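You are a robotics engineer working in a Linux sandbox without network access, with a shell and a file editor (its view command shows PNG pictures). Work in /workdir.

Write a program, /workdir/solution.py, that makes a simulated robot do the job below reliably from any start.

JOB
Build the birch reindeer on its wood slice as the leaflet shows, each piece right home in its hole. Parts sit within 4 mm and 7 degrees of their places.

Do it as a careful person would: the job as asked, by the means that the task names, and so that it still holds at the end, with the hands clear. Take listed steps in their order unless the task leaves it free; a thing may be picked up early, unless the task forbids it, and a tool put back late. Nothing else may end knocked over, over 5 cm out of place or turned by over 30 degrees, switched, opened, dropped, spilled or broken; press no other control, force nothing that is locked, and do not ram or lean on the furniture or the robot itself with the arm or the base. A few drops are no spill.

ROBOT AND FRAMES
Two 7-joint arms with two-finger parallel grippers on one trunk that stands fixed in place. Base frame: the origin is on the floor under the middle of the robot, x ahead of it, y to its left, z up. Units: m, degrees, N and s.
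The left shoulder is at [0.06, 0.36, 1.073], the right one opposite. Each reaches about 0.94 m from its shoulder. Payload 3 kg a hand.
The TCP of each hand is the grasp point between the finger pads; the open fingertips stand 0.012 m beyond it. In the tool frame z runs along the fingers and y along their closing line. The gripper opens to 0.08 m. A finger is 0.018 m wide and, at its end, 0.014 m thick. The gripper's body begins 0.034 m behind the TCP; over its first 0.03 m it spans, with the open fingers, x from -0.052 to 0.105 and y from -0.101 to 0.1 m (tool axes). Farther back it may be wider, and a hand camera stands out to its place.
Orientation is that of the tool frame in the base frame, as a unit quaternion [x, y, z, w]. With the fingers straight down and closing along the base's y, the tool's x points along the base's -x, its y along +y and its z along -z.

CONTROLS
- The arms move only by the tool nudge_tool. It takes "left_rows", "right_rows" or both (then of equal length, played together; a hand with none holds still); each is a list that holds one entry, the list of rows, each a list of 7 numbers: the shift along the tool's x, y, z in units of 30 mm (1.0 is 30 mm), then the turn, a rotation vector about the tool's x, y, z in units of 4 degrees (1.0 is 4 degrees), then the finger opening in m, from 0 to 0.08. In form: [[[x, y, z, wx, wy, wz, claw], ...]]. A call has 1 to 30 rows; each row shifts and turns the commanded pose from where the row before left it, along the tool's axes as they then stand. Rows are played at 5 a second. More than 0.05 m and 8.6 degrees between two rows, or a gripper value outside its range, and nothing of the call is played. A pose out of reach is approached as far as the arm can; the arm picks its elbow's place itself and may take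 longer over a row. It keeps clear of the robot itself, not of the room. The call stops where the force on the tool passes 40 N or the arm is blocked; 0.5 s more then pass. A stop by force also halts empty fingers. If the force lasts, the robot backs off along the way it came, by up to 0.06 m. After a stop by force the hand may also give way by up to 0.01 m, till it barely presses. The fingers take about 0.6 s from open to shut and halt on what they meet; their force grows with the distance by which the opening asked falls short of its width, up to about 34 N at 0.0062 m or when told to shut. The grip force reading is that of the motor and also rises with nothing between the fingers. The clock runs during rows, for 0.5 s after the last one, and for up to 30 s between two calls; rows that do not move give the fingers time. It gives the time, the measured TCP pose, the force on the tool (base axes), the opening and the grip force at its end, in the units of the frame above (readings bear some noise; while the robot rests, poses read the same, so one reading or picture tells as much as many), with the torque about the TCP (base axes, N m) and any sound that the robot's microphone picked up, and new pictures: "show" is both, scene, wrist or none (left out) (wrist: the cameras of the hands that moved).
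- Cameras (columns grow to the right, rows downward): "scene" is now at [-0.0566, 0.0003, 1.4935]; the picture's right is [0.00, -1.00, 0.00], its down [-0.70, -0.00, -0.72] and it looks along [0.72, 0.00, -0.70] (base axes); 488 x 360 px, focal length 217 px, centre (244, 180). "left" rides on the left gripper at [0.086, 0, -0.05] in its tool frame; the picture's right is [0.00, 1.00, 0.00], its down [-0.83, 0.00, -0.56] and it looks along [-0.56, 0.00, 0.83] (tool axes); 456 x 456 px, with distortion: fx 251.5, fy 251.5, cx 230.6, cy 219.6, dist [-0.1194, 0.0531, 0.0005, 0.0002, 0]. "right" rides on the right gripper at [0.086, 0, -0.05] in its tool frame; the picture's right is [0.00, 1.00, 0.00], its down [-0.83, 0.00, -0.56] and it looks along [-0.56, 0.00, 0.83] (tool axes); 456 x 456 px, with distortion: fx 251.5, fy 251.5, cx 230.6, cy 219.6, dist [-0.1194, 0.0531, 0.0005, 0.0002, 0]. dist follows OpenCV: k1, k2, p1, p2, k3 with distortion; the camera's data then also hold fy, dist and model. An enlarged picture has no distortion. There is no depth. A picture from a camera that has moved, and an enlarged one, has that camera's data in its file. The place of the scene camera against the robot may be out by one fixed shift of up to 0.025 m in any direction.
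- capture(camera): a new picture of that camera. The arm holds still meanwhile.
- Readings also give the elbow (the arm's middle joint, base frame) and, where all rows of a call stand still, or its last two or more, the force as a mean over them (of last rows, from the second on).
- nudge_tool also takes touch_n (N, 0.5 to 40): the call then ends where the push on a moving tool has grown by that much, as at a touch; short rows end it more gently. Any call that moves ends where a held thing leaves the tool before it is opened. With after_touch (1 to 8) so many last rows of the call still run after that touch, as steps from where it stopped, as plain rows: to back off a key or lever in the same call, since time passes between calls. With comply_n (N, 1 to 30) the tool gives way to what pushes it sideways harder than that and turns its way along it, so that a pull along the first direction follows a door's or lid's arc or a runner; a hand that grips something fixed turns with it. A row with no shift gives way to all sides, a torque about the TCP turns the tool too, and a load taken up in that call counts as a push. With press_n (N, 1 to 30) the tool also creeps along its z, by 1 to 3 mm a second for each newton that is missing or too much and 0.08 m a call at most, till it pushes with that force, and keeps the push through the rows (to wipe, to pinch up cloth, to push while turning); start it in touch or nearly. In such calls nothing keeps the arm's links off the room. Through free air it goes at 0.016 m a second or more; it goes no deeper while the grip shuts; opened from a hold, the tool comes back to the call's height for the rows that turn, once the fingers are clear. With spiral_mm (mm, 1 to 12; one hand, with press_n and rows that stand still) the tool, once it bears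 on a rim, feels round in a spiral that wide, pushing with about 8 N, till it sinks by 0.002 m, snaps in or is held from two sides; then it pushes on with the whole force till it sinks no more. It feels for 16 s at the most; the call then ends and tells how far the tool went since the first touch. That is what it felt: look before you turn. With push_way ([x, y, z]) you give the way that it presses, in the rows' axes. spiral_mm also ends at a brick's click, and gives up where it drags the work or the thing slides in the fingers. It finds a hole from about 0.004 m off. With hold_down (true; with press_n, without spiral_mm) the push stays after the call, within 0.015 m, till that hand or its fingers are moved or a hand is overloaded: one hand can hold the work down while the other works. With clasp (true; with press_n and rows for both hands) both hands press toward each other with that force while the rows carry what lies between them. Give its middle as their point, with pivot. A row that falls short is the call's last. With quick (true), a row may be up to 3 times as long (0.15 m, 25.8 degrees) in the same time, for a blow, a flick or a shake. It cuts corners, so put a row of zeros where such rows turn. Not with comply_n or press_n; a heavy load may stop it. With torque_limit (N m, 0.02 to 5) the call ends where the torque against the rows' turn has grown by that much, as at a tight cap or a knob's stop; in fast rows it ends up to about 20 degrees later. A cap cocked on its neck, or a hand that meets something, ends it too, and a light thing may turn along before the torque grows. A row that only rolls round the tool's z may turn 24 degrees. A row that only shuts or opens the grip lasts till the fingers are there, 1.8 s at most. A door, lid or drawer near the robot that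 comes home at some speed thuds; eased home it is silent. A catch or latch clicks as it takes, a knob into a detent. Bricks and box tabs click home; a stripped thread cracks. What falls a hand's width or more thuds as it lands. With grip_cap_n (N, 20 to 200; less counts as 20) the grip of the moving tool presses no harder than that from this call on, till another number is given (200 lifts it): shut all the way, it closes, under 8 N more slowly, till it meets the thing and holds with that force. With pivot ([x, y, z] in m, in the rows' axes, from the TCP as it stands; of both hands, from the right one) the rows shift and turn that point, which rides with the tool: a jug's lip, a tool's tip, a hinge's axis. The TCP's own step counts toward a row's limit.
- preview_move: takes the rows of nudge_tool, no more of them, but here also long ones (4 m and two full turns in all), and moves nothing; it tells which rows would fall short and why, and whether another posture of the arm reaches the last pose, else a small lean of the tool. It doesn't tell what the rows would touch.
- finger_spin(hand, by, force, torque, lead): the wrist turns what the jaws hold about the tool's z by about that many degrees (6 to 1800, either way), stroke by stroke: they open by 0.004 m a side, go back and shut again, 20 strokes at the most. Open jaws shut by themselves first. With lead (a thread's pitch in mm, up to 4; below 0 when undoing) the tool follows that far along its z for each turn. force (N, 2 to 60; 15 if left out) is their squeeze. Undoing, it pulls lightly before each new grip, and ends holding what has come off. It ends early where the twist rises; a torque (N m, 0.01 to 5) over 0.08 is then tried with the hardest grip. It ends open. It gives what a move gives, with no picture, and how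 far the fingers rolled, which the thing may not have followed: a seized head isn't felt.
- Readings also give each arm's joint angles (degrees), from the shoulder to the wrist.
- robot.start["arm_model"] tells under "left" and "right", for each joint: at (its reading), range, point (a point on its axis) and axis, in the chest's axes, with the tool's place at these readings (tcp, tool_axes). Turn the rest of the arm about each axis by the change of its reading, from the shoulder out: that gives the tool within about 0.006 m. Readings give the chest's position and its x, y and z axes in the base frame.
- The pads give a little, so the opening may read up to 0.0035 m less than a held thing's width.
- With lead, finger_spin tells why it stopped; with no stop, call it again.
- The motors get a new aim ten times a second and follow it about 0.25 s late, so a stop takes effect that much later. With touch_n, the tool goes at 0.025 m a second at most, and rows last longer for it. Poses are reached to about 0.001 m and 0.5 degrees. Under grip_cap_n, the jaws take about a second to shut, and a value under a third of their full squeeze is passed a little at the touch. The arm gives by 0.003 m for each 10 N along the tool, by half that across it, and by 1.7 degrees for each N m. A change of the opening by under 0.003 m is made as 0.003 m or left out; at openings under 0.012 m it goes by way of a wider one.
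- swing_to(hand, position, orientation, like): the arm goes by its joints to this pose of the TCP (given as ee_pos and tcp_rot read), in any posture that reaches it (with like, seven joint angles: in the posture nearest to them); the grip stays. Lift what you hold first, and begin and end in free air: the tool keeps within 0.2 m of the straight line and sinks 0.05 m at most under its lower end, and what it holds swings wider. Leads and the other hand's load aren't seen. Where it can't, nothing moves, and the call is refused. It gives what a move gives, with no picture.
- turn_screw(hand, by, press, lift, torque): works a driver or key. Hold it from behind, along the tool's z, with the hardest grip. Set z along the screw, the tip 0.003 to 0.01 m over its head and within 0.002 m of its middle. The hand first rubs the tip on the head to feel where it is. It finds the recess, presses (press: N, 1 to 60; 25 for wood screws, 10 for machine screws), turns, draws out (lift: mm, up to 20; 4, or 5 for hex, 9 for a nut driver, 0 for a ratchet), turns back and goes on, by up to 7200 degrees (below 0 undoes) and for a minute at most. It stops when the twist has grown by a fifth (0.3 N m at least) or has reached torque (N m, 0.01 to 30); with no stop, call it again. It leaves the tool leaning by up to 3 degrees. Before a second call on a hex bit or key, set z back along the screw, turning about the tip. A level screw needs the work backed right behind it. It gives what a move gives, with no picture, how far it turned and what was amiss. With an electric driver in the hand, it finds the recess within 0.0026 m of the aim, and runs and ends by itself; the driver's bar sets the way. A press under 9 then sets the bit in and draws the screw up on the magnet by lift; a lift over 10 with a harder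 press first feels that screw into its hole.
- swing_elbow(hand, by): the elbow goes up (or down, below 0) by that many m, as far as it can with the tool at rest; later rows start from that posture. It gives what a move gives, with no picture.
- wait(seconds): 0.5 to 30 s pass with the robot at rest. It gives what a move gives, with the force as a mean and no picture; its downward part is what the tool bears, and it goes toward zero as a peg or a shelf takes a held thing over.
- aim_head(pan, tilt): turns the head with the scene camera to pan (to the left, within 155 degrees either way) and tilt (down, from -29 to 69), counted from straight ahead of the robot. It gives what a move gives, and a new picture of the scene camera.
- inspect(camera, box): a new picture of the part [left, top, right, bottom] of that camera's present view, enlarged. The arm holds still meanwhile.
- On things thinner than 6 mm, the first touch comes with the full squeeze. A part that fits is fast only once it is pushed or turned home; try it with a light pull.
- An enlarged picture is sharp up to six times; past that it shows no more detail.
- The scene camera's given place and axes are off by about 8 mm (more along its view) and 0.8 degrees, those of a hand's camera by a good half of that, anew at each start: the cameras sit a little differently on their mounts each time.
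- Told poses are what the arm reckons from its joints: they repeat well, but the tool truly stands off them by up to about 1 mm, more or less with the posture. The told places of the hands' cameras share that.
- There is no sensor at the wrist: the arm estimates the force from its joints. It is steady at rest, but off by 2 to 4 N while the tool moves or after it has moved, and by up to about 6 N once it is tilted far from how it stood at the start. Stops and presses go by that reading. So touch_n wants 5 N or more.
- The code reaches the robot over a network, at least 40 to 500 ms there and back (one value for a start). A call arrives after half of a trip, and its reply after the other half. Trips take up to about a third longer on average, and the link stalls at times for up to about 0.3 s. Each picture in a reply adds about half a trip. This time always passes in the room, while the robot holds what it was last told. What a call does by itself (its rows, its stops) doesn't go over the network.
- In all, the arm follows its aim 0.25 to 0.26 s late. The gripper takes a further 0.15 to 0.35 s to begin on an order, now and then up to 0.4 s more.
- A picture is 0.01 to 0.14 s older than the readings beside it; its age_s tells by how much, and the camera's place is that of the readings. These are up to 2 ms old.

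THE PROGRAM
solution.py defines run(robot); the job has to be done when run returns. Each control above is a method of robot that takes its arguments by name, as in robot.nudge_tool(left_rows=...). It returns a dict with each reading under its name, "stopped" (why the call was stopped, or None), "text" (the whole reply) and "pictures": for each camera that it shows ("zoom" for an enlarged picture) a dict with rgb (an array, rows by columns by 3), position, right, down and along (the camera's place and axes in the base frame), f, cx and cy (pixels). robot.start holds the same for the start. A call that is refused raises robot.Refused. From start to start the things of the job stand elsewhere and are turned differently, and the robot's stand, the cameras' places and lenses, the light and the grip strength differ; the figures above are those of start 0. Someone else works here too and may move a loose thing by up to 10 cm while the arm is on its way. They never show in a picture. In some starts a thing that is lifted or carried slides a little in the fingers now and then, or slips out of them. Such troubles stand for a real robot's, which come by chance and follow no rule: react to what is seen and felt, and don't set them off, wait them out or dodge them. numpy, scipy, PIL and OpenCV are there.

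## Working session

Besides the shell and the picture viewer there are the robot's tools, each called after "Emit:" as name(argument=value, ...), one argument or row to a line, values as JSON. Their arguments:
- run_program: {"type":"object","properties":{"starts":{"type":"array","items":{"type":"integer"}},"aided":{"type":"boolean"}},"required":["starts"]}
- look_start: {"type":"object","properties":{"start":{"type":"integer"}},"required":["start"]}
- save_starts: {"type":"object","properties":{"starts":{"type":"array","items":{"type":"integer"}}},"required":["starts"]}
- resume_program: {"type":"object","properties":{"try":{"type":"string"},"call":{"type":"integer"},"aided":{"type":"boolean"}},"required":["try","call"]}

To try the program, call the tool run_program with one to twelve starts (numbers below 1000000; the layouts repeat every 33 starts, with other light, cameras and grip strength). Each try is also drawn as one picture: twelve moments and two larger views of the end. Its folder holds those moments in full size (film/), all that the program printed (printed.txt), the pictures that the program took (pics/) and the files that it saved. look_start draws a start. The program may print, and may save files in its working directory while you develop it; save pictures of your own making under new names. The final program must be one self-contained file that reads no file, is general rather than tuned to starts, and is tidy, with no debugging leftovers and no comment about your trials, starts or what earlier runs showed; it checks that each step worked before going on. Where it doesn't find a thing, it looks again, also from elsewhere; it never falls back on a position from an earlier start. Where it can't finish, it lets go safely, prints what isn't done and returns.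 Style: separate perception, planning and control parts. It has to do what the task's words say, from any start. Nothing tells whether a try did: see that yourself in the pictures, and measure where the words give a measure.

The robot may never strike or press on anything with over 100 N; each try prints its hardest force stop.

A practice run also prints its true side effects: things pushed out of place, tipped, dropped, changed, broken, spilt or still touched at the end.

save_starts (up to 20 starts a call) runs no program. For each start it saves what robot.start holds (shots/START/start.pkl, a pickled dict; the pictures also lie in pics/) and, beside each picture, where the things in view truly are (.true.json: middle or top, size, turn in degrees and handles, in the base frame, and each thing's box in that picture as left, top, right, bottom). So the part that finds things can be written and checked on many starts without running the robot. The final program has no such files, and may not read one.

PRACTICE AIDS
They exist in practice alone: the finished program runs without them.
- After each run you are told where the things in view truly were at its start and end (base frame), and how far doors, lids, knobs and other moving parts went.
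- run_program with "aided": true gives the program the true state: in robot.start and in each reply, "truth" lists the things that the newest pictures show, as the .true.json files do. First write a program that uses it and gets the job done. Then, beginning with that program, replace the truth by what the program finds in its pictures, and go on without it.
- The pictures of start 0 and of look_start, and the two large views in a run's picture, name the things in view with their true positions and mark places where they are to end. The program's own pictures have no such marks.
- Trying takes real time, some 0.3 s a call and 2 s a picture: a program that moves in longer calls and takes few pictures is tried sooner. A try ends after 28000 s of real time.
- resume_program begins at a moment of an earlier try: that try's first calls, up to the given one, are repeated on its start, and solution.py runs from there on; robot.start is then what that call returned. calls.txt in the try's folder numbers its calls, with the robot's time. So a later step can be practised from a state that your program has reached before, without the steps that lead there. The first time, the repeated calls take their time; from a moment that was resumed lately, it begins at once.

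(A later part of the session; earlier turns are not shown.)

```bash
cd /workdir && cat src/00_head.py src/20_models.py
```

```text
"""Builds the birch reindeer on its wood slice, in the leaflet's order.

Parts: geometry, part models, perception, planning, control, and the job itself.
Lengths are in m, angles in degrees, poses are 4x4 matrices in the robot's base frame.
"""
import collections
import contextlib
import copy
import functools
import itertools
from dataclasses import dataclass, field, replace

import cv2
import numpy as np
from scipy import ndimage
from scipy.optimize import least_squares
from scipy.spatial import cKDTree
from scipy.spatial.transform import Rotation

MM = 0.001
X, Y, Z = np.eye(3)
WORKSPACE = ((0.46, 1.02), (-0.52, 0.64))   # the stretch of x and y that the hands can work on
TABLE_GUESS = 0.74                          # the table's height, till it is measured
TALLEST = 0.275                             # the leaflets' height
LEAFLET_LEAN = 27                           # how far from upright they stand, at the least


class Trouble(Exception):
    """A step did not work out; the message says what was seen or felt."""


class NoRoute(Trouble):
    """A hand has no free way to a goal."""


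# ======================================================================================
# Models of the kit and of the gripper (sizes in mm)
#
# A part's z points out of the hole that it sits in, and a log's x the way the reindeer faces.
# An edge is an array of samples: a point, the tangent there, and the way to its dark side, if any.
# ======================================================================================

PALE, RED, DARK, NOT_TABLE = range(4)
DOWN = frame(np.diag([-1.0, 1.0, -1.0]))
SPINS = [turn(Z, a) for a in range(0, 360, 15)]
FULLY_OPEN = 0.08
FINGER_CORNERS = np.array([(9, 9.6), (6.6, 12.4)]) * MM        # x and z of the fingertip's outline
SKIM, CLOSE_SKIM = 2.3 * MM, 1.0 * MM                         # how far over the table it takes a low thing, and a flat one
PUSH_GAP = 5 * MM                                             # how far behind a thing the fingers come down to push it
LONGEST_LEVER = 42                                            # held farther from its middle, a log droops in the fingers
LEG_HOLES = [(42, 11), (42, -11), (-42, 11), (-42, -11)]


def at_mm(x=0.0, y=0.0, z=0.0):
    return shift(x * MM, y * MM, z * MM)


def circle(centre, radius, axis=Z, count=36, dark=False):
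    u = unit(np.cross(axis, Y if abs(axis[1]) < 0.9 else X))
    t = np.linspace(0, 2 * np.pi, count, endpoint=False)[:, None]
    out = np.cos(t) * u + np.sin(t) * np.cross(axis, u)
    return np.stack([(np.array(centre) + radius * out) * MM, np.cross(axis, out), -out * dark], 1)


def segment(a, b, count, dark=(0, 0, 0)):
    a, b = np.array(a, float), np.array(b, float)
    points = a + (np.arange(count)[:, None] + 0.7) / (count + 0.4) * (b - a)
    return np.stack([points * MM, np.tile(unit(b - a), (count, 1)), np.tile(dark, (count, 1))], 1)


def slot(x, y, length, width):
    middle = np.array([x, y, 0])
    corners = [middle + (i * width / 2, j * length / 2, 0) for i, j in ((1, 1), (-1, 1), (-1, -1), (1, -1))]
    return np.concatenate([segment(a, b, 5, unit(middle - (a + b) / 2))
                           for a, b in zip(corners, corners[1:] + corners[:1])])


def draped(edge, radius):
    """An edge drawn in plan, laid onto the top of a log of this radius."""
    y = edge[:, 0, 1]
    z = np.sqrt((radius * MM) ** 2 - y ** 2)
    edge[:, 0, 2] = z
    edge[:, 1:, 2] = -edge[:, 1:, 1] * (y / z)[:, None]
    return edge


def placed_edge(pose, edge):
    edge = edge @ pose[:3, :3].T
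    edge[:, 0] += pose[:3, 3]
    return edge


def log_edges(radius, length, flat):
    half = np.sqrt(radius ** 2 - flat ** 2)
    edges = []
    for s in (1, -1):
        end = circle((s * length / 2, 0, 0), radius, X, 48)
        edges += [end[end[:, 0, 2] > -flat * MM],
                  segment((s * length / 2, -half, -flat), (s * length / 2, half, -flat), 12),
                  segment((-length / 2, s * half, -flat), (length / 2, s * half, -flat), 16)]
    return edges


def box_edges(solid, spacing=2.0):
    corners = np.array(list(itertools.product(*zip(solid.low, solid.high))))
    return [segment(apply(solid.pose, a) / MM, apply(solid.pose, b) / MM, int(np.linalg.norm(b - a) / MM / spacing) + 1)
            for a, b in itertools.combinations(corners, 2) if np.count_nonzero(a != b) == 1]


def silhouette(solid, eye):
    """The edge along which the eye's rays graze a round solid."""
    across, r = solid.local(eye) / MM * solid.round_axes, solid.radius / MM
    distance = max(np.linalg.norm(across), r * 1.01)
    centre, breadth = unit(across) * r * r / distance, r * np.sqrt(1 - (r / distance) ** 2)
    if solid.round_axes.all():
        return placed_edge(solid.pose, circle(centre, breadth, unit(across), 48))
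    axis = 1 - solid.round_axes
    side = breadth * np.cross(axis, unit(across))
    a, b = axis * solid.low / MM + centre, axis * solid.high / MM + centre
    count = int(np.clip(np.linalg.norm(b - a) / 1.2, 12, 36))
    edge = np.concatenate([segment(a + s * side, b + s * side, count) for s in (1, -1)])
    return placed_edge(solid.pose, edge[(edge[:, 0] >= solid.low - 1e-6).all(1)])


@dataclass(eq=False)
class Grip:
    """Where the tool stands in a part's frame, how wide the part is there, and how much it is disliked."""
    pose: np.ndarray
    width: float
    cost: float = 0.0
    rough: bool = False     # the part may turn as the fingers shut, and then be thinner

    @property
    def opening(self):
        """How far the fingers open to come and to go."""
        return min(self.width + 12 * MM, FULLY_OPEN)


def grips_at(points, width, tilts, ways=(0,), heading=0):
    """Grips at points (x, z, cost) that close along y and are tilted about that line."""
    return [Grip(turn(Z, heading) @ at_mm(x, 0, z) @ turn(Y, sign * tilt) @ turn(Z, way) @ DOWN, width * MM, cost + 0.012 * tilt)
            for x, z, cost in points for tilt in tilts for sign in ((1, -1) if tilt % 180 else (1,)) for way in ways]


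def skimming(height, lean, skim):
    """The tool over a point that is so high above the table, leaning towards x, its fingertips no lower than the skim."""
    sine, cosine = abs(np.sin(np.radians(lean))), np.cos(np.radians(lean))
    back = ((FINGER_CORNERS @ (sine, cosine)).max() + skim - height) / cosine
    return turn(Y, lean) @ shift(z=max(0.0, back)) @ DOWN


def grips_lying(rest, z, width, leans, skim=SKIM):
    """Grips at a point on the axis of a part that has fallen into a rest along x."""
    point = apply(rest, z * MM * Z)
    return [Grip(inverse(rest) @ shift(*point) @ skimming(point[2], lean, skim) @ turn(Z, way), width * MM, 2.5)
            for lean in leans for way in (0, 180)]


@dataclass(eq=False)
class Kind:
    """All that is known beforehand about one kind of thing."""
    name: str
    colour: int
    solids: list
    rests: list                                       # poses on a table at z = 0, the usual one first
    edges: list = field(default_factory=list)
    rounded: list = field(default_factory=list)       # solids whose silhouette shows
    spots: list = field(default_factory=list)         # dark marks
    spins: bool = False                               # it is the same all round its z
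    twins: list = field(default_factory=list)         # other turns that leave it the same
    grips: list = field(default_factory=list)
    entry: float = 0.0                                # how far it travels from its hole's mouth to home
    hole_x: float = 0.0                               # where along x it is plugged together
    count: int = 1
    propped: bool = False                             # in its usual rest it is in a block, or balanced on its tip

    def __post_init__(self):
        self.firm_rests = self.rests[self.propped:]
        self.points = np.concatenate([s.surface(4 * MM) for s in self.solids])
        self.tip = np.array([self.hole_x, 0, self.points[:, 2].min()])
        self.size = np.linalg.norm(self.points, axis=1).max()
        self.symmetries = np.array([twin @ spin for twin in [np.eye(4)] + self.twins
                                    for spin in (SPINS if self.spins else SPINS[:1])])

    def distance(self, points):
        return np.min([s.distance(points) for s in self.solids], 0)

    def apart(self, a, b):
        """How far the shape at one pose lies from the shape at another, at the most."""
        marks = np.array([self.points[:, 2].min() * Z, self.points[:, 2].max() * Z]) if self.spins else self.points[::7]
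        return np.linalg.norm(apply(a, marks) - apply(b, marks), axis=1).max()

    def tidied(self, pose):
        """The same placing with its y level, for a kind that is the same all round."""
        return pose @ turn(Z, heading(pose[2, :2])) if self.spins and abs(pose[2, 2]) < 0.99 else pose

    def aligned(self, pose, other):
        """The same placing, turned as much like another as this kind's symmetry allows."""
        if not self.spins:
            return pose
        axis = pose[:3, 2] * (-1 if self.twins and pose[:3, 2] @ other[:3, 2] < 0 else 1)
        return frame((swing(other[:3, 2], axis) @ other)[:3, :3], pose[:3, 3])

    def at_rest(self, pose, table):
        """The rest on the table that is next to a pose; None if there is none near it."""
        for rest, twin in itertools.product(self.rests, self.symmetries[::len(SPINS) // 2 if self.spins else 1]):
            change = pose @ twin @ inverse(rest)
            if angle_between(change[:3, 2], Z) < 12 and abs(pose[2, 3] - table - rest[2, 3]) < 4 * MM:
                return shift(*pose[:2, 3], table) @ turn(Z, heading(change[:3, 0])) @ rest
        return None

    def outline(self, pose, eye):
        """The edges that can be seen from the eye, in the part's own frame."""
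        eye = apply(inverse(pose), eye)
        edge = np.concatenate(self.edges + [silhouette(s, eye) for s in self.rounded])
        return edge[(self.distance(edge[:, 0]) > -0.25 * MM) & ~hidden(eye, edge[:, 0], self.solids)]


def peg_kind(name, radius, length, standing, entry, count):
    half = length / 2
    shank, lying = rod(radius, 2 - half, half - 2), at_mm(z=radius) @ turn(Y, 90)
    return Kind(name, PALE, [shank, rod(radius - 2, -half, half)], [at_mm(z=standing + half), lying],
                [circle((0, 0, s * z), r, count=24) for s in (1, -1) for z, r in ((half, radius - 2), (half - 2, radius))],
                [shank], spins=True, twins=[turn(Y, 180)], entry=entry * MM, count=count, propped=standing > 0,
                grips=grips_at([(0, half - 11, 0), (0, half - 5, 0.3)], 2 * radius, range(0, 91, 15))
                + grips_lying(lying, half - 13, 2 * radius, (0, 15, 30, 45))
                + grips_lying(lying, 0, 2 * radius, (-20, 0, 20)))


def log_kind(name, radius, length, flat, features, spots, entry, hole_x=0, knobs=()):
    trunk, half = log(radius, length, flat), length / 2
    farthest = min(half - 12, LONGEST_LEVER)
    places = [(f * farthest, 5, 1.5 * f * f) for f in np.linspace(-1, 1, 7)]
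    grips = grips_at(places, 2 * radius, (0, 10, 20, 30, 45, 60), (0, 180))
    grips += [Grip(turn(X, roll) @ grip.pose, grip.width, grip.cost + 1.5) for roll in (12, -12)
              for grip in grips_at([(x, 8, cost) for x, _, cost in places], 2 * radius, (0, 15, 35), (0, 180))]
    grips += grips_at([(s * farthest, 0, 2) for s in (1, -1)], 2 * radius, (90, 120, 150, 180), (0, 180))
    if length * MM < FULLY_OPEN:
        grips += grips_at([(0, 6, 1.2)], length, (0, 15, 30, 45, 90, 135, 180), (0, 180), heading=90)
    return Kind(name, PALE, [trunk, *knobs],
                [at_mm(z=flat), at_mm(z=radius) @ turn(X, 180), at_mm(z=half) @ turn(Y, 90), at_mm(z=half) @ turn(Y, -90)],
                log_edges(radius, length, flat) + features, [trunk, *knobs], spots,
                grips=grips, entry=entry * MM, hole_x=hole_x * MM)


def pin_kind(name, colour, radius, length):
    head, shank = ball(radius), rod(2.5, 2 - length, 0)
    lying = at_mm(z=radius) @ turn(Y, np.degrees(np.arccos((radius - 2.4) / (length - 2))))
    return Kind(name, colour, [head, shank, rod(1.3, -length, 0)], [at_mm(z=length), lying],
                [circle((0, 0, -length), 1.25, count=12), circle((0, 0, 2 - length), 2.5, count=12)], [head, shank],
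                spins=True, entry=(length - radius) * MM, propped=True,
                grips=grips_at([(0, 6, 0)], 2 * radius, range(0, 91, 10))
                + grips_lying(lying, 3, 2 * radius, (-40, -20, 0, 15, 30, 45)))


def antler_kind():
    def bar(a, b, width):
        along = np.array([b[0] - a[0], 0, b[1] - a[1]])
        return box((-width / 2, -2, 0), (width / 2, 2, np.linalg.norm(along))).at(at_mm(a[0], 0, a[1]) @ swing(Z, along))

    solids = [box((-4, -2, -14), (4, 2, 0)), box((-2.7, -0.9, -16), (2.7, 0.9, -13)), bar((0, 0), (22.2, 54.6), 6.9),
              bar((7.5, 16.3), (33.3, 23.8), 5.5), bar((14.5, 34.2), (37.7, 41.9), 5.5), bar((8.3, 24), (1.8, 49.1), 5.5)]
    grips = grips_at([(10, 28, 0), (13, 37, 0.3), (19, 47, 0.8), (3, 42, 1.0), (29, 39, 1.2), (25, 21, 1.2)],
                     4, (0, 15, 30, 45, 60, 90), (0, 180))
    grips += grips_at([(0, -7, 0.5)], 4, (90, 120, 150, 180), (0, 180))
    lying = [at_mm(z=2) @ turn(Y, 90) @ turn(Z, side) for side in (90, -90)]
    grips += [grip for rest in lying for grip in grips_lying(rest, -8, 8, (-25, 0), CLOSE_SKIM)]
    return Kind("antler", DARK, solids, [at_mm(z=20.5), *lying], [edge for s in solids for edge in box_edges(s)],
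                grips=grips, entry=14.5 * MM, count=2, propped=True)


SLICE = Kind("slice", NOT_TABLE, [rod(78, -24, 0)], [at_mm(z=24)],
             [circle((0, 0, 0), 78, count=60)] + [circle((x, y, 0), 6.2, count=24, dark=True) for x, y in LEG_HOLES],
             spots=[(x, y, 0) for x, y in LEG_HOLES])
LEG = peg_kind("leg", 6, 85, standing=6, entry=14, count=4)
NECK = peg_kind("neck", 8, 60, standing=0, entry=18, count=1)
BODY = log_kind("body", 26, 135, 17,
                [draped(circle((44, 0, 0), 8.15, dark=True), 26), draped(circle((-54, 0, 0), 2.65, count=20, dark=True), 26)]
                + [circle((x, y, -17), 6.2, count=12, dark=True) for x, y in LEG_HOLES],
                [(44, 0, 26), (-54, 0, 26)], entry=12)
HEAD = log_kind("head", 20, 72, 14,
                [draped(slot(-14, y, 8.4, 4.4), 20) for y in (7.5, -7.5)]
                + [circle((36, 0, 0), 2.65, X, 20, dark=True), circle((-14, 0, -14), 8.15, dark=True)],
                [(-14, 6, 19), (-14, -6, 19), (12, 14, 15), (12, -14, 15), (-14, 0, -14)], entry=14, hole_x=-14,
                knobs=[ball(3).at(at_mm(12, y, 13.4)) for y in (13.4, -13.4)])
COLLAR = Kind("collar", RED, [rod(14.8, -6.8, 6.8)], [at_mm(z=7), at_mm(z=15) @ turn(Y, 90)],
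              [circle((0, 0, z), r) for z in (6.8, -6.8) for r in (14.75, 9.2)], [rod(14.9, -6.5, 6.5)],
              spins=True, twins=[turn(Y, 180)], entry=42 * MM,
              grips=grips_at([(0, 10.5, 0)], 30, (0, 15, 30, 45)) + grips_at([(0, 0, 1)], 30, (45, 90)))
TAIL = pin_kind("tail", PALE, 11, 29.5)
NOSE = pin_kind("nose", RED, 10, 26.5)
ANTLER = antler_kind()
LEG_BLOCK = Kind("leg block", NOT_TABLE, [box((-75, -47.5, -20), (75, 47.5, 0))], [at_mm(z=20)])
ANTLER_BLOCK = Kind("antler block", NOT_TABLE, [box((-25, -88, -20), (25, 88, 0))], [at_mm(z=20)])
LOGS = BODY, HEAD
KINDS = [SLICE, LEG_BLOCK, ANTLER_BLOCK, BODY, HEAD, LEG, NECK, TAIL, COLLAR, NOSE, ANTLER]


@dataclass(eq=False)
class Thing:
    kind: Kind
    pose: np.ndarray

    @property
    def position(self):
        return self.pose[:3, 3]

    @property
    def solids(self):
        return [s.at(self.pose) for s in self.kind.solids]

    @property
    def points(self):
        return apply(self.pose, self.kind.points)

    @property
    def tip(self):
        return apply(self.pose, self.kind.tip)

    @property
    def mouth(self):
        """For a part in its seat: where its tip was as it began to enter."""
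        return self.tip + self.kind.entry * self.pose[:3, 2]

    def at(self, pose):
        return Thing(self.kind, pose @ self.pose)


def centred(load, grip):
    """A part in the tool frame, after the fingers have drawn it to their middle."""
    pinched = apply(load.pose, grip.pose[:3, 3] * ((0, 0, 1) if load.kind.spins else 1))
    return load.at(shift(y=-pinched[1]))


def joined(things):
    """Things that are plugged together as one thing, in the first one's frame."""
    parts = [t.at(inverse(things[0].pose)) for t in things]
    edges = []
    for part in parts:
        edge = placed_edge(part.pose, np.concatenate(part.kind.edges))
        room = np.min([s.distance(edge[:, 0]) for p in parts if p is not part for s in p.solids] + [np.ones(len(edge))], 0)
        edges.append(edge[room > 0.6 * MM])
    return Thing(Kind(things[0].kind.name, PALE, [s for p in parts for s in p.solids], [], edges,
                      [s.at(p.pose) for p in parts for s in p.kind.rounded]), things[0].pose)


@dataclass(eq=False)
class Seat:
    """Where a part belongs in its parent's frame, and which of the built parts show where that is."""
    kind: Kind
    parent: Kind
    pose: np.ndarray
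    guides: tuple
    snug: bool = False      # a small plug, with little more than a millimetre of lead-in
    sag: np.ndarray = field(default_factory=lambda: np.eye(4))      # how it settles in the joints' play


SEATS = [*[Seat(LEG, SLICE, at_mm(x, y, 28.5), (SLICE, LEG)) for x, y in LEG_HOLES],
         Seat(BODY, SLICE, at_mm(z=76), (SLICE, LEG)),
         Seat(NECK, BODY, at_mm(44, 0, 38), (BODY,)),
         Seat(TAIL, BODY, at_mm(-54, 0, 37.5), (BODY, NECK), True),
         Seat(COLLAR, BODY, at_mm(44, 0, 33), (BODY, NECK)),
         Seat(HEAD, BODY, at_mm(58, 0, 68), (BODY, NECK), sag=at_mm(5, 0, -2) @ turn(Y, 10)),
         *[Seat(ANTLER, HEAD, at_mm(-14, 7.5 * side, 20) @ turn(Z, 90 * side), (HEAD,), True) for side in (1, -1)],
         Seat(NOSE, HEAD, at_mm(46) @ turn(Y, 90), (HEAD,), True)]


PALM = [box((-20, -101, -60), (20, 101, -34)), box((-31, -101, -115), (31, 101, -58)),
        box((-52, -35, -90), (-28, 35, -45)), rod(48, -200, -100), box((-40, -40, -165), (88, 40, -115))]
CAMERA_HOUSING = [box((73, -14, -85), (108, 14, -49)), box((20, -14, -100), (90, 14, -62))]
CAMERA_MOUNT = frame(np.array([[0, -0.8271, -0.5621], [1, 0, 0], [0, -0.5621, 0.8271]]), (0.086, 0, -0.05))


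def finger_solids(opening):
    """The fingers in the tool frame; the pad's far corners are cut off."""
    w = opening / MM / 2
    finger = [*[box((-x, w, -10), (x, w + 14, z)) for x, z in FINGER_CORNERS / MM],
              box((-10.5, w + 4, -36), (10.5, w + 27, -20)), box((-10, w + 3, -20), (10, w + 20, -9))]
    return finger + [s.at(turn(Z, 180)) for s in finger]


@functools.cache
def gripper_hulls(opening):
    return [Hull(finger_solids(opening), 5 * MM), Hull(PALM, 12 * MM), Hull(CAMERA_HOUSING, 12 * MM)]


def room_around(hulls, points, enough):
    return min(hull.clearance(points, enough) for hull in hulls)


def fits(kind, grip):
    """Whether the gripper can come to a grip and shut on it without touching the part elsewhere."""
    points = apply(inverse(grip.pose), kind.points)
    coming = np.concatenate([points + back * MM * Z for back in (0, 15, 30, 45)])
    return (room_around(gripper_hulls(grip.width + 4 * MM), points, 5 * MM) > 1.5 * MM
            and room_around(gripper_hulls(grip.opening), coming, 5 * MM) > 3 * MM)


@functools.cache
def usable_grips(kind):
    return [grip for grip in kind.grips if fits(kind, grip)]


def rough_grips(part):
    """Grips from above at all headings, that do no more than get hold of a part as it lies."""
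    points, grips = part.points, []
    middle = part.position if part.kind.spins else points.mean(0)
    height, skim = middle[2] - points[:, 2].min(), CLOSE_SKIM if part.kind is ANTLER else SKIM
    for towards, lean in itertools.product(range(0, 360, 15), (-40, -20, 0, 20, 40)):
        tool = shift(*middle) @ turn(Z, towards) @ skimming(height, lean, skim)
        x, y, _ = apply(inverse(tool), points).T
        between = y[np.abs(x) < 13 * MM]
        width = round(np.ptp(between), 3)
        pose = inverse(part.pose) @ tool @ shift(y=between.min() + width / 2)
        grips.append(Grip(pose, width, width / (25 * MM) + abs(lean) / 40, rough=True))
    return [grip for grip in grips if grip.width < FULLY_OPEN - 10 * MM and fits(part.kind, grip)]


def pushing_grips(part, way):
    """Ways to set nearly shut fingers just behind a part, so as to push it in a level direction."""
    rear, grips = part.position + ((part.points - part.position) @ way).min() * way, []
    for aside, back, spin in itertools.product((0, 20, -20, 35, -35), (0, 25), range(0, 360, 90)):
        tool = (shift(*rear) @ turn(Z, heading(way)) @ at_mm(-(26 if spin % 180 else 10.5), 0, 12) @ shift(-PUSH_GAP)
                @ turn(X, aside) @ turn(Y, -back) @ turn(Z, spin) @ DOWN)
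        grips.append(Grip(inverse(part.pose) @ tool, 0.0, rough=True))
    return [grip for grip in grips if fits(part.kind, grip)]


@functools.cache
def passing_costs(kind):
    """For each two grips on a part: how tight it is for one hand to give by one and the other to take by the other."""
    grips = usable_grips(kind)
    shapes = [apply(g.pose, np.concatenate([hull.points for hull in gripper_hulls(g.opening)])) for g in grips]
    room = np.zeros((len(grips), len(grips)))
    for (i, a), (j, b) in itertools.combinations(enumerate(grips), 2):
        if angle_between(a.pose[:3, 2], b.pose[:3, 2]) > 85 and gap(a.pose, b.pose)[0] > 22 * MM:
            room[i, j] = room[j, i] = room_around(gripper_hulls(a.opening), apply(inverse(a.pose), shapes[j]), 20 * MM)
    return np.where(room > 5 * MM, 2 * (1 - room / (20 * MM)) ** 2, np.inf)
```

```bash
cd /workdir && cat src/30_perception.py src/35_edges.py
```

```text
# ======================================================================================
# Perception
# ======================================================================================

@dataclass(eq=False)
class View:
    """An undistorted picture from a hand's camera, and how that hand stood."""
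    image: np.ndarray
    focal: float
    centre: np.ndarray
    tool: np.ndarray
    mount: np.ndarray
    hand_solids: list       # what there is of the robot's hands and their loads

    @property
    def camera(self):
        return self.tool @ self.mount

    @property
    def eye(self):
        return self.camera[:3, 3]

    def project(self, points):
        """Pixels and depths of points."""
        p = apply(inverse(self.camera), points)
        depth = np.maximum(p[..., 2], 1e-3)
        return p[..., :2] / depth[..., None] * self.focal + self.centre, depth

    def inside(self, pixels, margin=0):
        return ((pixels >= margin) & (pixels < np.array(self.image.shape[1::-1]) - 1 - margin)).all(-1)

    def framing(self, point, radius):
        """The focal length and centre of an enlargement that shows so much around a point."""
        pixel, depth = self.project(point)
        zoom = np.clip(len(self.image) * depth / (2 * radius * self.focal), 1, 6)
        return self.focal * zoom, (self.centre - pixel) * zoom + len(self.image) / 2

    def covered(self, solids, margin):
        """The pixels that show these solids, or lie within a margin of them."""
        mask = np.zeros(self.image.shape[:2], np.uint8)
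        for solid in solids:
            pixels, depth = self.project(solid.surface(10 * MM))
            if (depth > 0.01).any():
                cv2.fillConvexPoly(mask, cv2.convexHull(pixels[depth > 0.01].astype(np.int32)), 1)
        return cv2.dilate(mask, np.ones((2 * margin + 1,) * 2, np.uint8)) > 0


# ---------- the whole table, by colour ----------

def colour_shares(image):
    """How far each pixel is of each colour class, judged against the table, which is the bluest thing."""
    logs = np.log(cv2.GaussianBlur(image, (0, 0), 0.7) + 4)
    warmth, redness = logs[..., 0] - logs[..., 2], 0.5 * (logs[..., 0] + logs[..., 2]) - logs[..., 1]
    warmth = warmth - np.median(warmth[warmth < np.percentile(warmth, 5) + 0.2])
    light = logs.mean(-1)
    dip = cv2.morphologyEx(light, cv2.MORPH_BLACKHAT, cv2.getStructuringElement(cv2.MORPH_ELLIPSE, (27, 27)))
    solid, red, brown = ramp(warmth, 0.16, 0.32), ramp(redness, 0.15, 0.35), ramp(warmth, 0.76, 0.9)
    dark = ramp(dip, 0.2, 0.5) * ramp(warmth, 0.1, 0.25) * (1 - red)
    return np.stack([solid * (1 - brown) * (1 - red), red * solid, dark, solid])


class Template:
    """Points at which a thing in a given rest shows its colour, lacks it, and has dark marks."""

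    def __init__(self, kind, rest):
        self.kind, self.rest = kind, rest
        low, high = apply(rest, kind.points).min(0), apply(rest, kind.points).max(0)
        floor = 22 * MM if kind in (LEG, ANTLER) and rest is kind.rests[0] else 0.5 * MM
        box_low = np.maximum(low - 5 * MM, (-1, -1, floor))
        local = apply(inverse(rest), np.random.default_rng(0).uniform(box_low, high + 5 * MM, (40000, 3)))
        depth = kind.distance(local)
        core = kind.solids[0].distance(local) if kind in (NOSE, TAIL) else depth
        inside, outside = (core < -0.8 * MM) & (core > -4 * MM), (depth > 2 * MM) & (depth < 5 * MM)
        eyes = [apply(inverse(rest) @ turn(Z, a), (400, 0, 900)) for a in range(0, 360, 45)]
        outside &= sum(~hidden(eye, local - unit(eye), kind.solids) for eye in eyes) >= 3
        if kind is COLLAR:
            radial = np.hypot(local[:, 0], local[:, 1])
            inside, outside = inside & (radial > 10 * MM), outside | ((radial < 4 * MM) & (depth < 0))
        self.inside, self.outside = spread(local[inside], 90), spread(local[outside], 90)
        spots = np.array(kind.spots).reshape(-1, 3) * MM
        self.spots = spots[apply(rest, spots)[:, 2] > high[2] - 8 * MM]
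        self.anchor = apply(rest, np.array((11, 0, 27)) * MM if kind is ANTLER else np.zeros(3))
        self.round = kind.spins and abs(rest[2, 2]) > 0.99
        self.half_width = 2.5 * MM if kind is ANTLER else (high - low)[:2].min() / 2


class Survey:
    """What a set of wide views shows of the table."""

    def __init__(self, views, table):
        self.views, self.table = views, table
        self.shares = [colour_shares(v.image) for v in views]
        self.blind = [v.covered(v.hand_solids, 12) for v in views]
        self.random = np.random.default_rng(0)

    def sample(self, points, colour, blind=None):
        """Over the views that show each point: the mean and the least share of a colour, and the least
        share of anything but table. All are nan where no view shows the point."""
        total, count = np.zeros((2,) + points.shape[:-1], np.float32)
        least, solid = np.ones((2,) + points.shape[:-1], np.float32)
        for view, shares, mask in zip(self.views, self.shares, blind or self.blind):
            pixels, _ = view.project(points)
            seen = view.inside(pixels)
            u, v = (pixels[seen] + 0.5).astype(int).T
            seen[seen] = shown = ~mask[v, u]
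            u, v = u[shown], v[shown]
            total[seen] += shares[colour][v, u]
            count[seen] += 1
            least[seen] = np.minimum(least[seen], shares[colour][v, u])
            solid[seen] = np.minimum(solid[seen], shares[NOT_TABLE][v, u])
        return np.where(count > 0, [total / np.maximum(count, 1), least, solid], np.nan)

    def grid(self, spacing, height):
        (x0, x1), (y0, y1) = WORKSPACE
        return np.stack(np.meshgrid(np.arange(x0, x1, spacing), np.arange(y0, y1, spacing), self.table + height,
                                    indexing="ij"), -1)[:, :, 0]

    def score(self, template, poses):
        """How well a thing at each of these poses agrees with the views, from 0 to a little over 1."""
        def at(points):
            return points @ poses[:, :3, :3].transpose(0, 2, 1) + poses[:, None, :3, 3]

        colour = template.kind.colour
        mean, _, solid = self.sample(at(template.inside), colour)
        inside = np.nan_to_num(mean * (0.4 + 0.6 * solid), nan=0.3).mean(1)
        outside = np.nan_to_num(self.sample(at(template.outside), colour)[1], nan=0.5).mean(1)
        score = inside * (1 - outside)
        if len(template.spots):
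            score *= 0.8 + 0.3 * np.nan_to_num(self.sample(at(template.spots), DARK)[0]).mean(1)
        return score

    def seeds(self, template, level):
        """Poses worth a try: the middles of patches of the right colour and breadth, at all headings."""
        spacing = 2 * MM if template.half_width < 16 * MM else 4 * MM
        grid = self.grid(spacing, level + template.anchor[2])
        mean, _, solid = self.sample(grid, template.kind.colour)
        patch = (mean > 0.55) & (solid > 0.3)
        if template.kind is not ANTLER:
            holes, count = ndimage.label(~patch)
            small = ndimage.sum_labels(~patch, holes, np.arange(count + 1)) * spacing ** 2 < 900 * MM ** 2
            patch |= small[holes]
        breadth = ndimage.distance_transform_edt(patch) * spacing
        ridge = breadth >= ndimage.maximum_filter(breadth, 3) - 0.3 * spacing
        places = grid[ridge & (breadth > 0.5 * template.half_width) & (breadth < 1.4 * template.half_width + 5 * MM)]
        headings = [0] if template.round else range(0, 360, 12)
        poses = np.array([turn(Z, a) @ moved(template.rest, -template.anchor) for a in headings])
        poses = np.repeat(poses[None], len(places), 0)
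        poses[..., :3, 3] += places[:, None]
        return poses.reshape(-1, 4, 4)

    def polish(self, template, pose, free):
        """Climbs to the best score near a pose; a free thing may also rise and lean."""
        reach = np.array([3 * MM, 3 * MM, 4 * MM * free, 0.15 * free, 0.15 * free, 0.12 * (not template.round)])
        for scale in (1, 1, 0.7, 0.5, 0.3, 0.2) * (1 + free):
            steps = self.random.normal(size=(40, 6)) * reach * scale
            steps[0] = 0
            poses = nudged(pose, steps)
            scores = self.score(template, poses)
            pose = poses[scores.argmax()]
        return scores.max(), pose

    def candidates(self, template, level=0.0, free=False):
        poses = self.seeds(template, level)
        found = []
        if len(poses):
            scores = self.score(template, poses)
            while len(found) < 2 * template.kind.count + 3 and scores.max() > 0.2:
                best = poses[scores.argmax()]
                found.append((*self.polish(template, best, free), template))
                near = np.linalg.norm(poses[:, :3, 3] - best[:3, 3], axis=1) < 14 * MM
                scores[near & (poses[:, :3, 0] @ best[:3, 0] > 0.5)] = 0
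        return found

    def find(self, wanted, known, foreign, refuted=()):
        """Looks for so many things of each kind, in their usual rests first; they may not overlap known or foreign
        ones, and what is like a refuted one counts for less."""
        things, taken = [], cKDTree(foreign[:, :2])

        def missing(kind):
            return wanted[kind] - sum(t.kind is kind for t in things)

        def discounted(score, pose, template):
            doubts = sum(t.kind is template.kind and t.kind.apart(t.pose, pose) < 12 * MM for t in refuted)
            return score * 0.7 ** doubts, pose, template

        def accept(found, least):
            for score, pose, template in sorted(itertools.starmap(discounted, found), key=lambda f: -f[0]):
                core = apply(pose, template.inside)
                overlap = max([np.mean(t.kind.distance(apply(inverse(t.pose), core)) < 0) for t in known + things] + [0])
                astray = np.mean(taken.query(core[:, :2])[0] < 5 * MM)
                if score > least and missing(template.kind) and overlap < 0.2 and astray < 0.7:
                    things.append(Thing(template.kind, template.kind.tidied(pose)))

        usual = [c for kind in wanted if missing(kind) for c in self.candidates(template_of(kind, 0))]
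        accept(usual, 0.62)
        fallen = [(score - 0.05, pose, template) for kind in wanted if missing(kind) and kind.grips
                  for rest in range(len(kind.rests)) for level in (0, 21 * MM)
                  for score, pose, template in self.candidates(template_of(kind, rest), level, True)]
        accept(usual + fallen, 0.3)
        return things

    def clutter(self, things):
        """Points over all else that stands on the table, as high as the views leave room for it.
        What stands at the back are the leaflets, and they lean away."""
        solids = [s for t in things for s in t.solids]
        blind = [mask | v.covered(solids, 5) for v, mask in zip(self.views, self.blind)]
        grid = self.grid(6 * MM, 0)
        standing = ndimage.binary_opening(self.sample(grid + 6 * MM * Z, NOT_TABLE, blind)[1] > 0.4, np.ones((2, 2)))
        depth = np.cumsum(standing & (grid[..., 0] > 0.78), 0) * 6 * MM
        ceiling = np.where(grid[..., 0] > 0.85, 20 * MM + depth / np.tan(np.radians(LEAFLET_LEAN)), TALLEST)
        points = [np.zeros((0, 3))]
        for height in np.arange(0.01, TALLEST, 0.01):
            rim = standing & ~ndimage.binary_erosion(standing)
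            under = standing.copy()
            standing &= height < ceiling
            standing[standing] = ~(self.sample(grid[standing] + height * Z, NOT_TABLE, blind)[1] < 0.4)
            points.append(grid[rim | (under & ~standing)] + height * Z)
        return np.concatenate(points + [grid[standing][::3] + TALLEST * Z])


@functools.cache
def template_of(kind, rest):
    return Template(kind, kind.rests[rest])


# ---------- one thing, by its edges ----------

@dataclass
class Leeway:
    """How far a thing may be from its expected pose: along and about three axes, in mm and degrees."""
    shifts: tuple
    turns: tuple
    axes: np.ndarray = field(default_factory=lambda: np.eye(3))

    @property
    def sigma(self):
        return np.r_[np.array(self.shifts) * MM, np.radians(self.turns)]

    def about(self, pose):
        return Leeway(self.shifts, self.turns, pose[:3, :3])


UNTUNED_LEEWAY = Leeway((6, 6, 5), (0.8, 0.8, 4))
STANDING_LEEWAY = Leeway((5, 5, 0.7), (0.8, 0.8, 6))
FALLEN_LEEWAY = Leeway((5, 5, 2.5), (7, 7, 8))
GUIDE_LEEWAY = Leeway((3, 3, 0.4), (0.25, 0.25, 3))
WOBBLE_LEEWAY = Leeway((2.5, 2.5, 1.5), (3, 2, 4))              # of the head on its neck, in its own axes
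LOAD_LEEWAY = Leeway((3, 0.4, 3), (0.8, 5, 1.2))                # in the tool's axes
SLID_LEEWAY = Leeway((6, 0.4, 6), (1.2, 7, 1.5))
PASSING_LEEWAY = Leeway((1.5, 1.2, 1.5), (0.6, 2, 0.8))
SEATED_LEEWAY = Leeway((1.5, 1.5, 4), (1.2, 1.2, 4))            # in the seat's axes
STILL_LEEWAY = Leeway((0.4, 0.4, 0.4), (0.2, 0.2, 0.2))         # of what has not moved
ARMS_LEEWAY = Leeway((1.5, 1.5, 1.5), (0.25, 0.25, 0.25))       # between what the two arms reckon


@dataclass
class Sighting:
    pose: np.ndarray
    support: float          # the share of its visible edges that the pictures bear out
    samples: int            # how many edge samples were visible


class EdgeFinder:
    """Compares the edges of known shapes with one view."""

    def __init__(self, view, blockers):
        self.view = view
        self.blockers = [s.grown(0.7 * MM) for s in view.hand_solids + blockers]

    def image(self):
        return cv2.GaussianBlur(self.view.image, (0, 0), 0.7)

    def visible_edge(self, kind, pose):
        edge = placed_edge(pose, kind.outline(pose, self.view.eye))
        pixels, _ = self.view.project(edge[:, 0])
        ends, _ = self.view.project(edge[:, 0] + 0.1 * MM * unit(edge[:, 1]))
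        length, inside = np.linalg.norm(ends - pixels, axis=1), self.view.inside(pixels, 4)
        return edge[inside & (length > 0.15 * length[inside].max(initial=0))
                    & ~hidden(self.view.eye, edge[:, 0], self.blockers, 0)]

    def in_picture(self, edge):
        """Pixels, pixel sizes and normals of edge samples; a normal points away from the dark side."""
        pixels, depth = self.view.project(edge[:, 0])
        normal = unit(self.view.project(edge[:, 0] + 0.1 * MM * edge[:, 1])[0] - pixels)[:, ::-1] * [1, -1]
        darker = self.view.project(edge[:, 0] + 0.1 * MM * edge[:, 2])[0] - pixels
        return pixels, depth / self.view.focal, normal * np.where((normal * darker).sum(1) > 0, -1, 1)[:, None]

    def slopes(self, edge, pivot, axes):
        """How far each edge sample moves across itself as the thing shifts, and turns about the pivot."""
        pixels, _, normal = self.in_picture(edge)
        rays = (pixels - self.view.centre) / self.view.focal
        across = np.c_[normal, -(normal * rays).sum(1)] @ self.view.camera[:3, :3].T
        return np.c_[across @ axes, np.cross(edge[:, 0] - pivot, across) @ axes]

    def nearest_edges(self, pixels, normal, signed, reach):
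        """For each sample, the offset along its normal to the likeliest edge, and that edge's strength."""
        stride = max(1.0, reach / 12)
        steps = np.arange(-int(reach / stride) - 5, int(reach / stride) + 6) * stride
        profile = 0
        for side in (-2.0, 0.0, 2.0):
            at = pixels[:, None] + steps[:, None] * normal[:, None] + side * (normal[:, ::-1] * [1, -1])[:, None]
            profile = profile + cv2.remap(self.image, at.astype(np.float32), None, cv2.INTER_LINEAR,
                                          borderMode=cv2.BORDER_REPLICATE) / 3
        slope = ndimage.gaussian_filter1d(profile, 1.2, axis=1, order=1)
        relative = slope / (ndimage.uniform_filter1d(profile, 9, axis=1) + 8)
        light = relative.mean(-1)
        tint = np.linalg.norm(relative - light[..., None], axis=-1)
        strength = np.where(signed[:, None], np.maximum(light, 0), np.hypot(light, 2.5 * tint))
        peak = (strength >= ndimage.maximum_filter1d(strength, 3, axis=1)) & (np.abs(steps) <= reach)
        merit = np.sqrt(np.minimum(strength, 0.25)) * np.exp(-0.5 * (steps / (0.8 * reach)) ** 2) * peak
        best, rows = np.clip(merit.argmax(1), 3, len(steps) - 4), np.arange(len(pixels))
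        near = best[:, None] + np.arange(-3, 4)
        rise = (slope[rows[:, None], near] * unit(slope[rows, best])[:, None]).sum(-1)
        rise = np.maximum(rise - 0.55 * rise.max(1, keepdims=True), 0) + 1e-9
        return (rise * steps[near]).sum(1) / rise.sum(1), strength[rows, best] * (merit.max(1) > 0)

    def matches(self, kind, pose, axes, reach):
        """A row for each visible edge sample: its slopes, the way to its match, how clear that is, the pixel size."""
        edge = self.visible_edge(kind, pose)
        if not len(edge):
            return np.zeros((0, 9))
        pixels, size, normal = self.in_picture(edge)
        offset, strength = self.nearest_edges(pixels, normal, edge[:, 2].any(1), max(4.0, reach / size.mean()))
        return np.c_[self.slopes(edge, pose[:3, 3], axes), offset * size, ramp(strength, 0.008, 0.03), size]

    def rater(self, kind, guess):
        """A function that tells, for poses near the guess, how well each edge sample lies on a strong edge."""
        edge = spread(self.visible_edge(kind, guess), 130)
        if not len(edge):
            return lambda poses: np.zeros((len(poses), 0))
        _, size, normal = self.in_picture(edge)
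        blur = max(1.0, 0.6 * MM / size.mean())
        logs = np.log(cv2.GaussianBlur(self.image, (0, 0), blur) + 8)
        logs = 2.5 * logs - 1.5 * logs.mean(-1, keepdims=True)
        dv, du = np.gradient(logs * blur, axis=(0, 1))
        tensor = np.stack([(du * du).mean(-1), 2 * (du * dv).mean(-1), (dv * dv).mean(-1)], -1)
        form = np.c_[normal[:, 0] ** 2, normal[:, 0] * normal[:, 1], normal[:, 1] ** 2]
        local = apply(inverse(guess), edge[:, 0])

        def rate(poses):
            pixels, _ = self.view.project(local @ poses[:, :3, :3].transpose(0, 2, 1) + poses[:, None, :3, 3])
            u, v = np.clip(pixels + 0.5, 0, np.array(self.image.shape[1::-1]) - 1).astype(int).transpose(2, 0, 1)
            there = tensor[v, u]
            across, whole = (there * form).sum(-1), there[..., 0] + there[..., 2]
            return np.maximum(2 * across / (whole + 1e-9) - 1, 0) ** 2 * np.sqrt(whole / (whole + 0.07 ** 2))

        return rate


def fit(finders, kind, pose, guess, leeway):
    """Pulls a pose onto the nearest edges of the views, held back by the guess and its leeway."""
    axes, sigma = leeway.axes, leeway.sigma
    for reach in np.array((1.6, 1.1, 0.7, 0.5, 0.5)) * MM:
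        rows = np.concatenate([finder.matches(kind, pose, axes, reach) for finder in finders])
        slopes, (wanted, found, size) = rows[:, :6], rows[:, 6:].T
        turned = Rotation.from_matrix(pose[:3, :3] @ guess[:3, :3].T).as_rotvec()
        strayed = np.r_[(pose[:3, 3] - guess[:3, 3]) @ axes, turned @ axes]
        scale, step = np.maximum(reach / 3.5, 0.6 * size), np.zeros(6)
        for _ in range(5):
            weight = found / (1 + ((wanted - slopes @ step) / scale) ** 2) ** 1.5 / edge_noise(size) ** 2
            step = np.linalg.solve(slopes.T @ (weight[:, None] * slopes) + np.diag(sigma ** -2),
                                   slopes.T @ (weight * wanted) - strayed / sigma ** 2)
        pose = nudged(pose, step[None], axes)[0]
    miss = np.abs(wanted - slopes @ step) / np.maximum(0.25 * MM, size)
    return Sighting(pose, np.sum(found * (1 - ramp(miss, 0.7, 1.3))) / (len(rows) + 4), len(rows))


def edge_noise(pixel_size):
    return np.hypot(0.3 * MM, 0.6 * pixel_size)


def likely_poses(finders, kind, guess, leeway, count):
    """A few distinct poses within the leeway whose edges lie on strong edges of the views."""
    raters = [finder.rater(kind, guess) for finder in finders]
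    random, sigma = np.random.default_rng(0), leeway.sigma

    def ranked(steps):
        rates = np.concatenate([rate(nudged(guess, steps, leeway.axes)) for rate in raters], 1)
        return steps[np.argsort(0.004 * ((steps / sigma) ** 2).sum(1) - rates.sum(1) / max(1, rates.shape[1]))]

    steps = random.normal(size=(2500, 6)) * sigma
    fine = np.minimum(sigma, np.r_[[1.2 * MM] * 3, [1.5 * MM / kind.size] * 3])
    for scale in (1.0, 0.5):
        steps = ranked(steps)[:60]
        steps = np.concatenate([steps, np.repeat(steps, 12, 0) + random.normal(size=(720, 6)) * fine * scale])
    chosen = []
    for pose in nudged(guess, ranked(steps), leeway.axes):
        if len(chosen) < count and all(kind.apart(pose, other) > 2.5 * MM for other in chosen):
            chosen.append(pose)
    return chosen


def measure(finders, kind, guess, leeway):
    """The best sighting of a thing of this kind near the guess."""
    starts = [guess] + likely_poses(finders, kind, guess, leeway, 3)
    sightings = [fit(finders, kind, start, guess, leeway) for start in starts]
    return max(sightings, key=lambda s: s.support - 0.004 * kind.apart(s.pose, guess) / MM)


def measure_turned(finders, kind, guess, leeway, axis):
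    """The same for a thing that may have been turned by any angle about the z of a frame."""
    seen = measure(finders, kind, guess, leeway)
    if seen.support > 0.55:
        return seen
    others = [measure(finders, kind, axis @ turn(Z, a) @ inverse(axis) @ guess, leeway) for a in range(9, 360, 9)]
    return max([seen] + others, key=lambda s: s.support - 0.0003 * gap(s.pose, guess)[1])


def measure_loose(finders, thing, table):
    """The best sighting of a loose thing that wide views have shown. They may have mistaken its one end for the other."""
    kind, middle = thing.kind, 17 if thing.kind is ANTLER else 0
    guesses = [thing.pose] + ([] if kind.spins else [thing.pose @ at_mm(middle) @ turn(Z, 180) @ at_mm(-middle)])
    resting = [pose for guess in guesses if (pose := kind.at_rest(guess, table)) is not None]
    sightings = [measure(finders, kind, pose, STANDING_LEEWAY) for pose in resting]
    if max([s.support for s in sightings], default=0) < 0.65:
        for guess in guesses:
            seen = measure(finders, kind, guess, FALLEN_LEEWAY)
            sightings.append(replace(seen, support=seen.support - 0.06 * bool(resting)))
    return max(sightings, key=lambda s: s.support)


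def uncertainty(finders, thing, leeway, point):
    """How far off a point of a thing would be at the most, if it were measured in these views."""
    knowledge = np.diag(leeway.sigma ** -2)
    for finder in finders:
        edge = finder.visible_edge(thing.kind, thing.pose)
        slopes = finder.slopes(edge, point, leeway.axes) / edge_noise(finder.in_picture(edge)[1])[:, None]
        knowledge += slopes.T @ slopes / 16
    variance = np.linalg.inv(knowledge)
    return np.sqrt(np.trace(variance[:3, :3]) + np.trace(variance[3:, 3:]) * (15 * MM) ** 2)


def calibrate(views, sightings):
    """The camera's mount and the slice's pose that best explain where each view saw the slice, and the misfit."""
    marks = np.array(SLICE.spots + [(0, 60, 0), (0, -60, 0)]) * MM
    seen = [apply(inverse(view.camera), apply(sighting.pose, marks)) for view, sighting in zip(views, sightings)]
    level = frame(turn(Z, heading(sightings[0].pose[:3, 0]))[:3, :3], sightings[0].pose[:3, 3])

    def unpack(x):
        return twisted(CAMERA_MOUNT, x[:6]), twisted(level, np.r_[x[6:9], 0, 0, x[9]])

    def errors(x):
        mount, pose = unpack(x)
        expected = [apply(inverse(view.tool @ mount), apply(pose, marks)) for view in views]
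        misses = [e[:, :2] - s[:, :2] / s[:, 2:] * e[:, 2:] for e, s in zip(expected, seen)]
        return np.r_[np.ravel(misses) / (0.3 * MM), x[:3] / (5 * MM), x[3:6] / np.radians(0.6)]

    solution = least_squares(errors, np.zeros(10), x_scale=MM, loss="soft_l1")
    return *unpack(solution.x), 0.3 * MM * np.sqrt(np.mean(solution.fun[:-6] ** 2))
```

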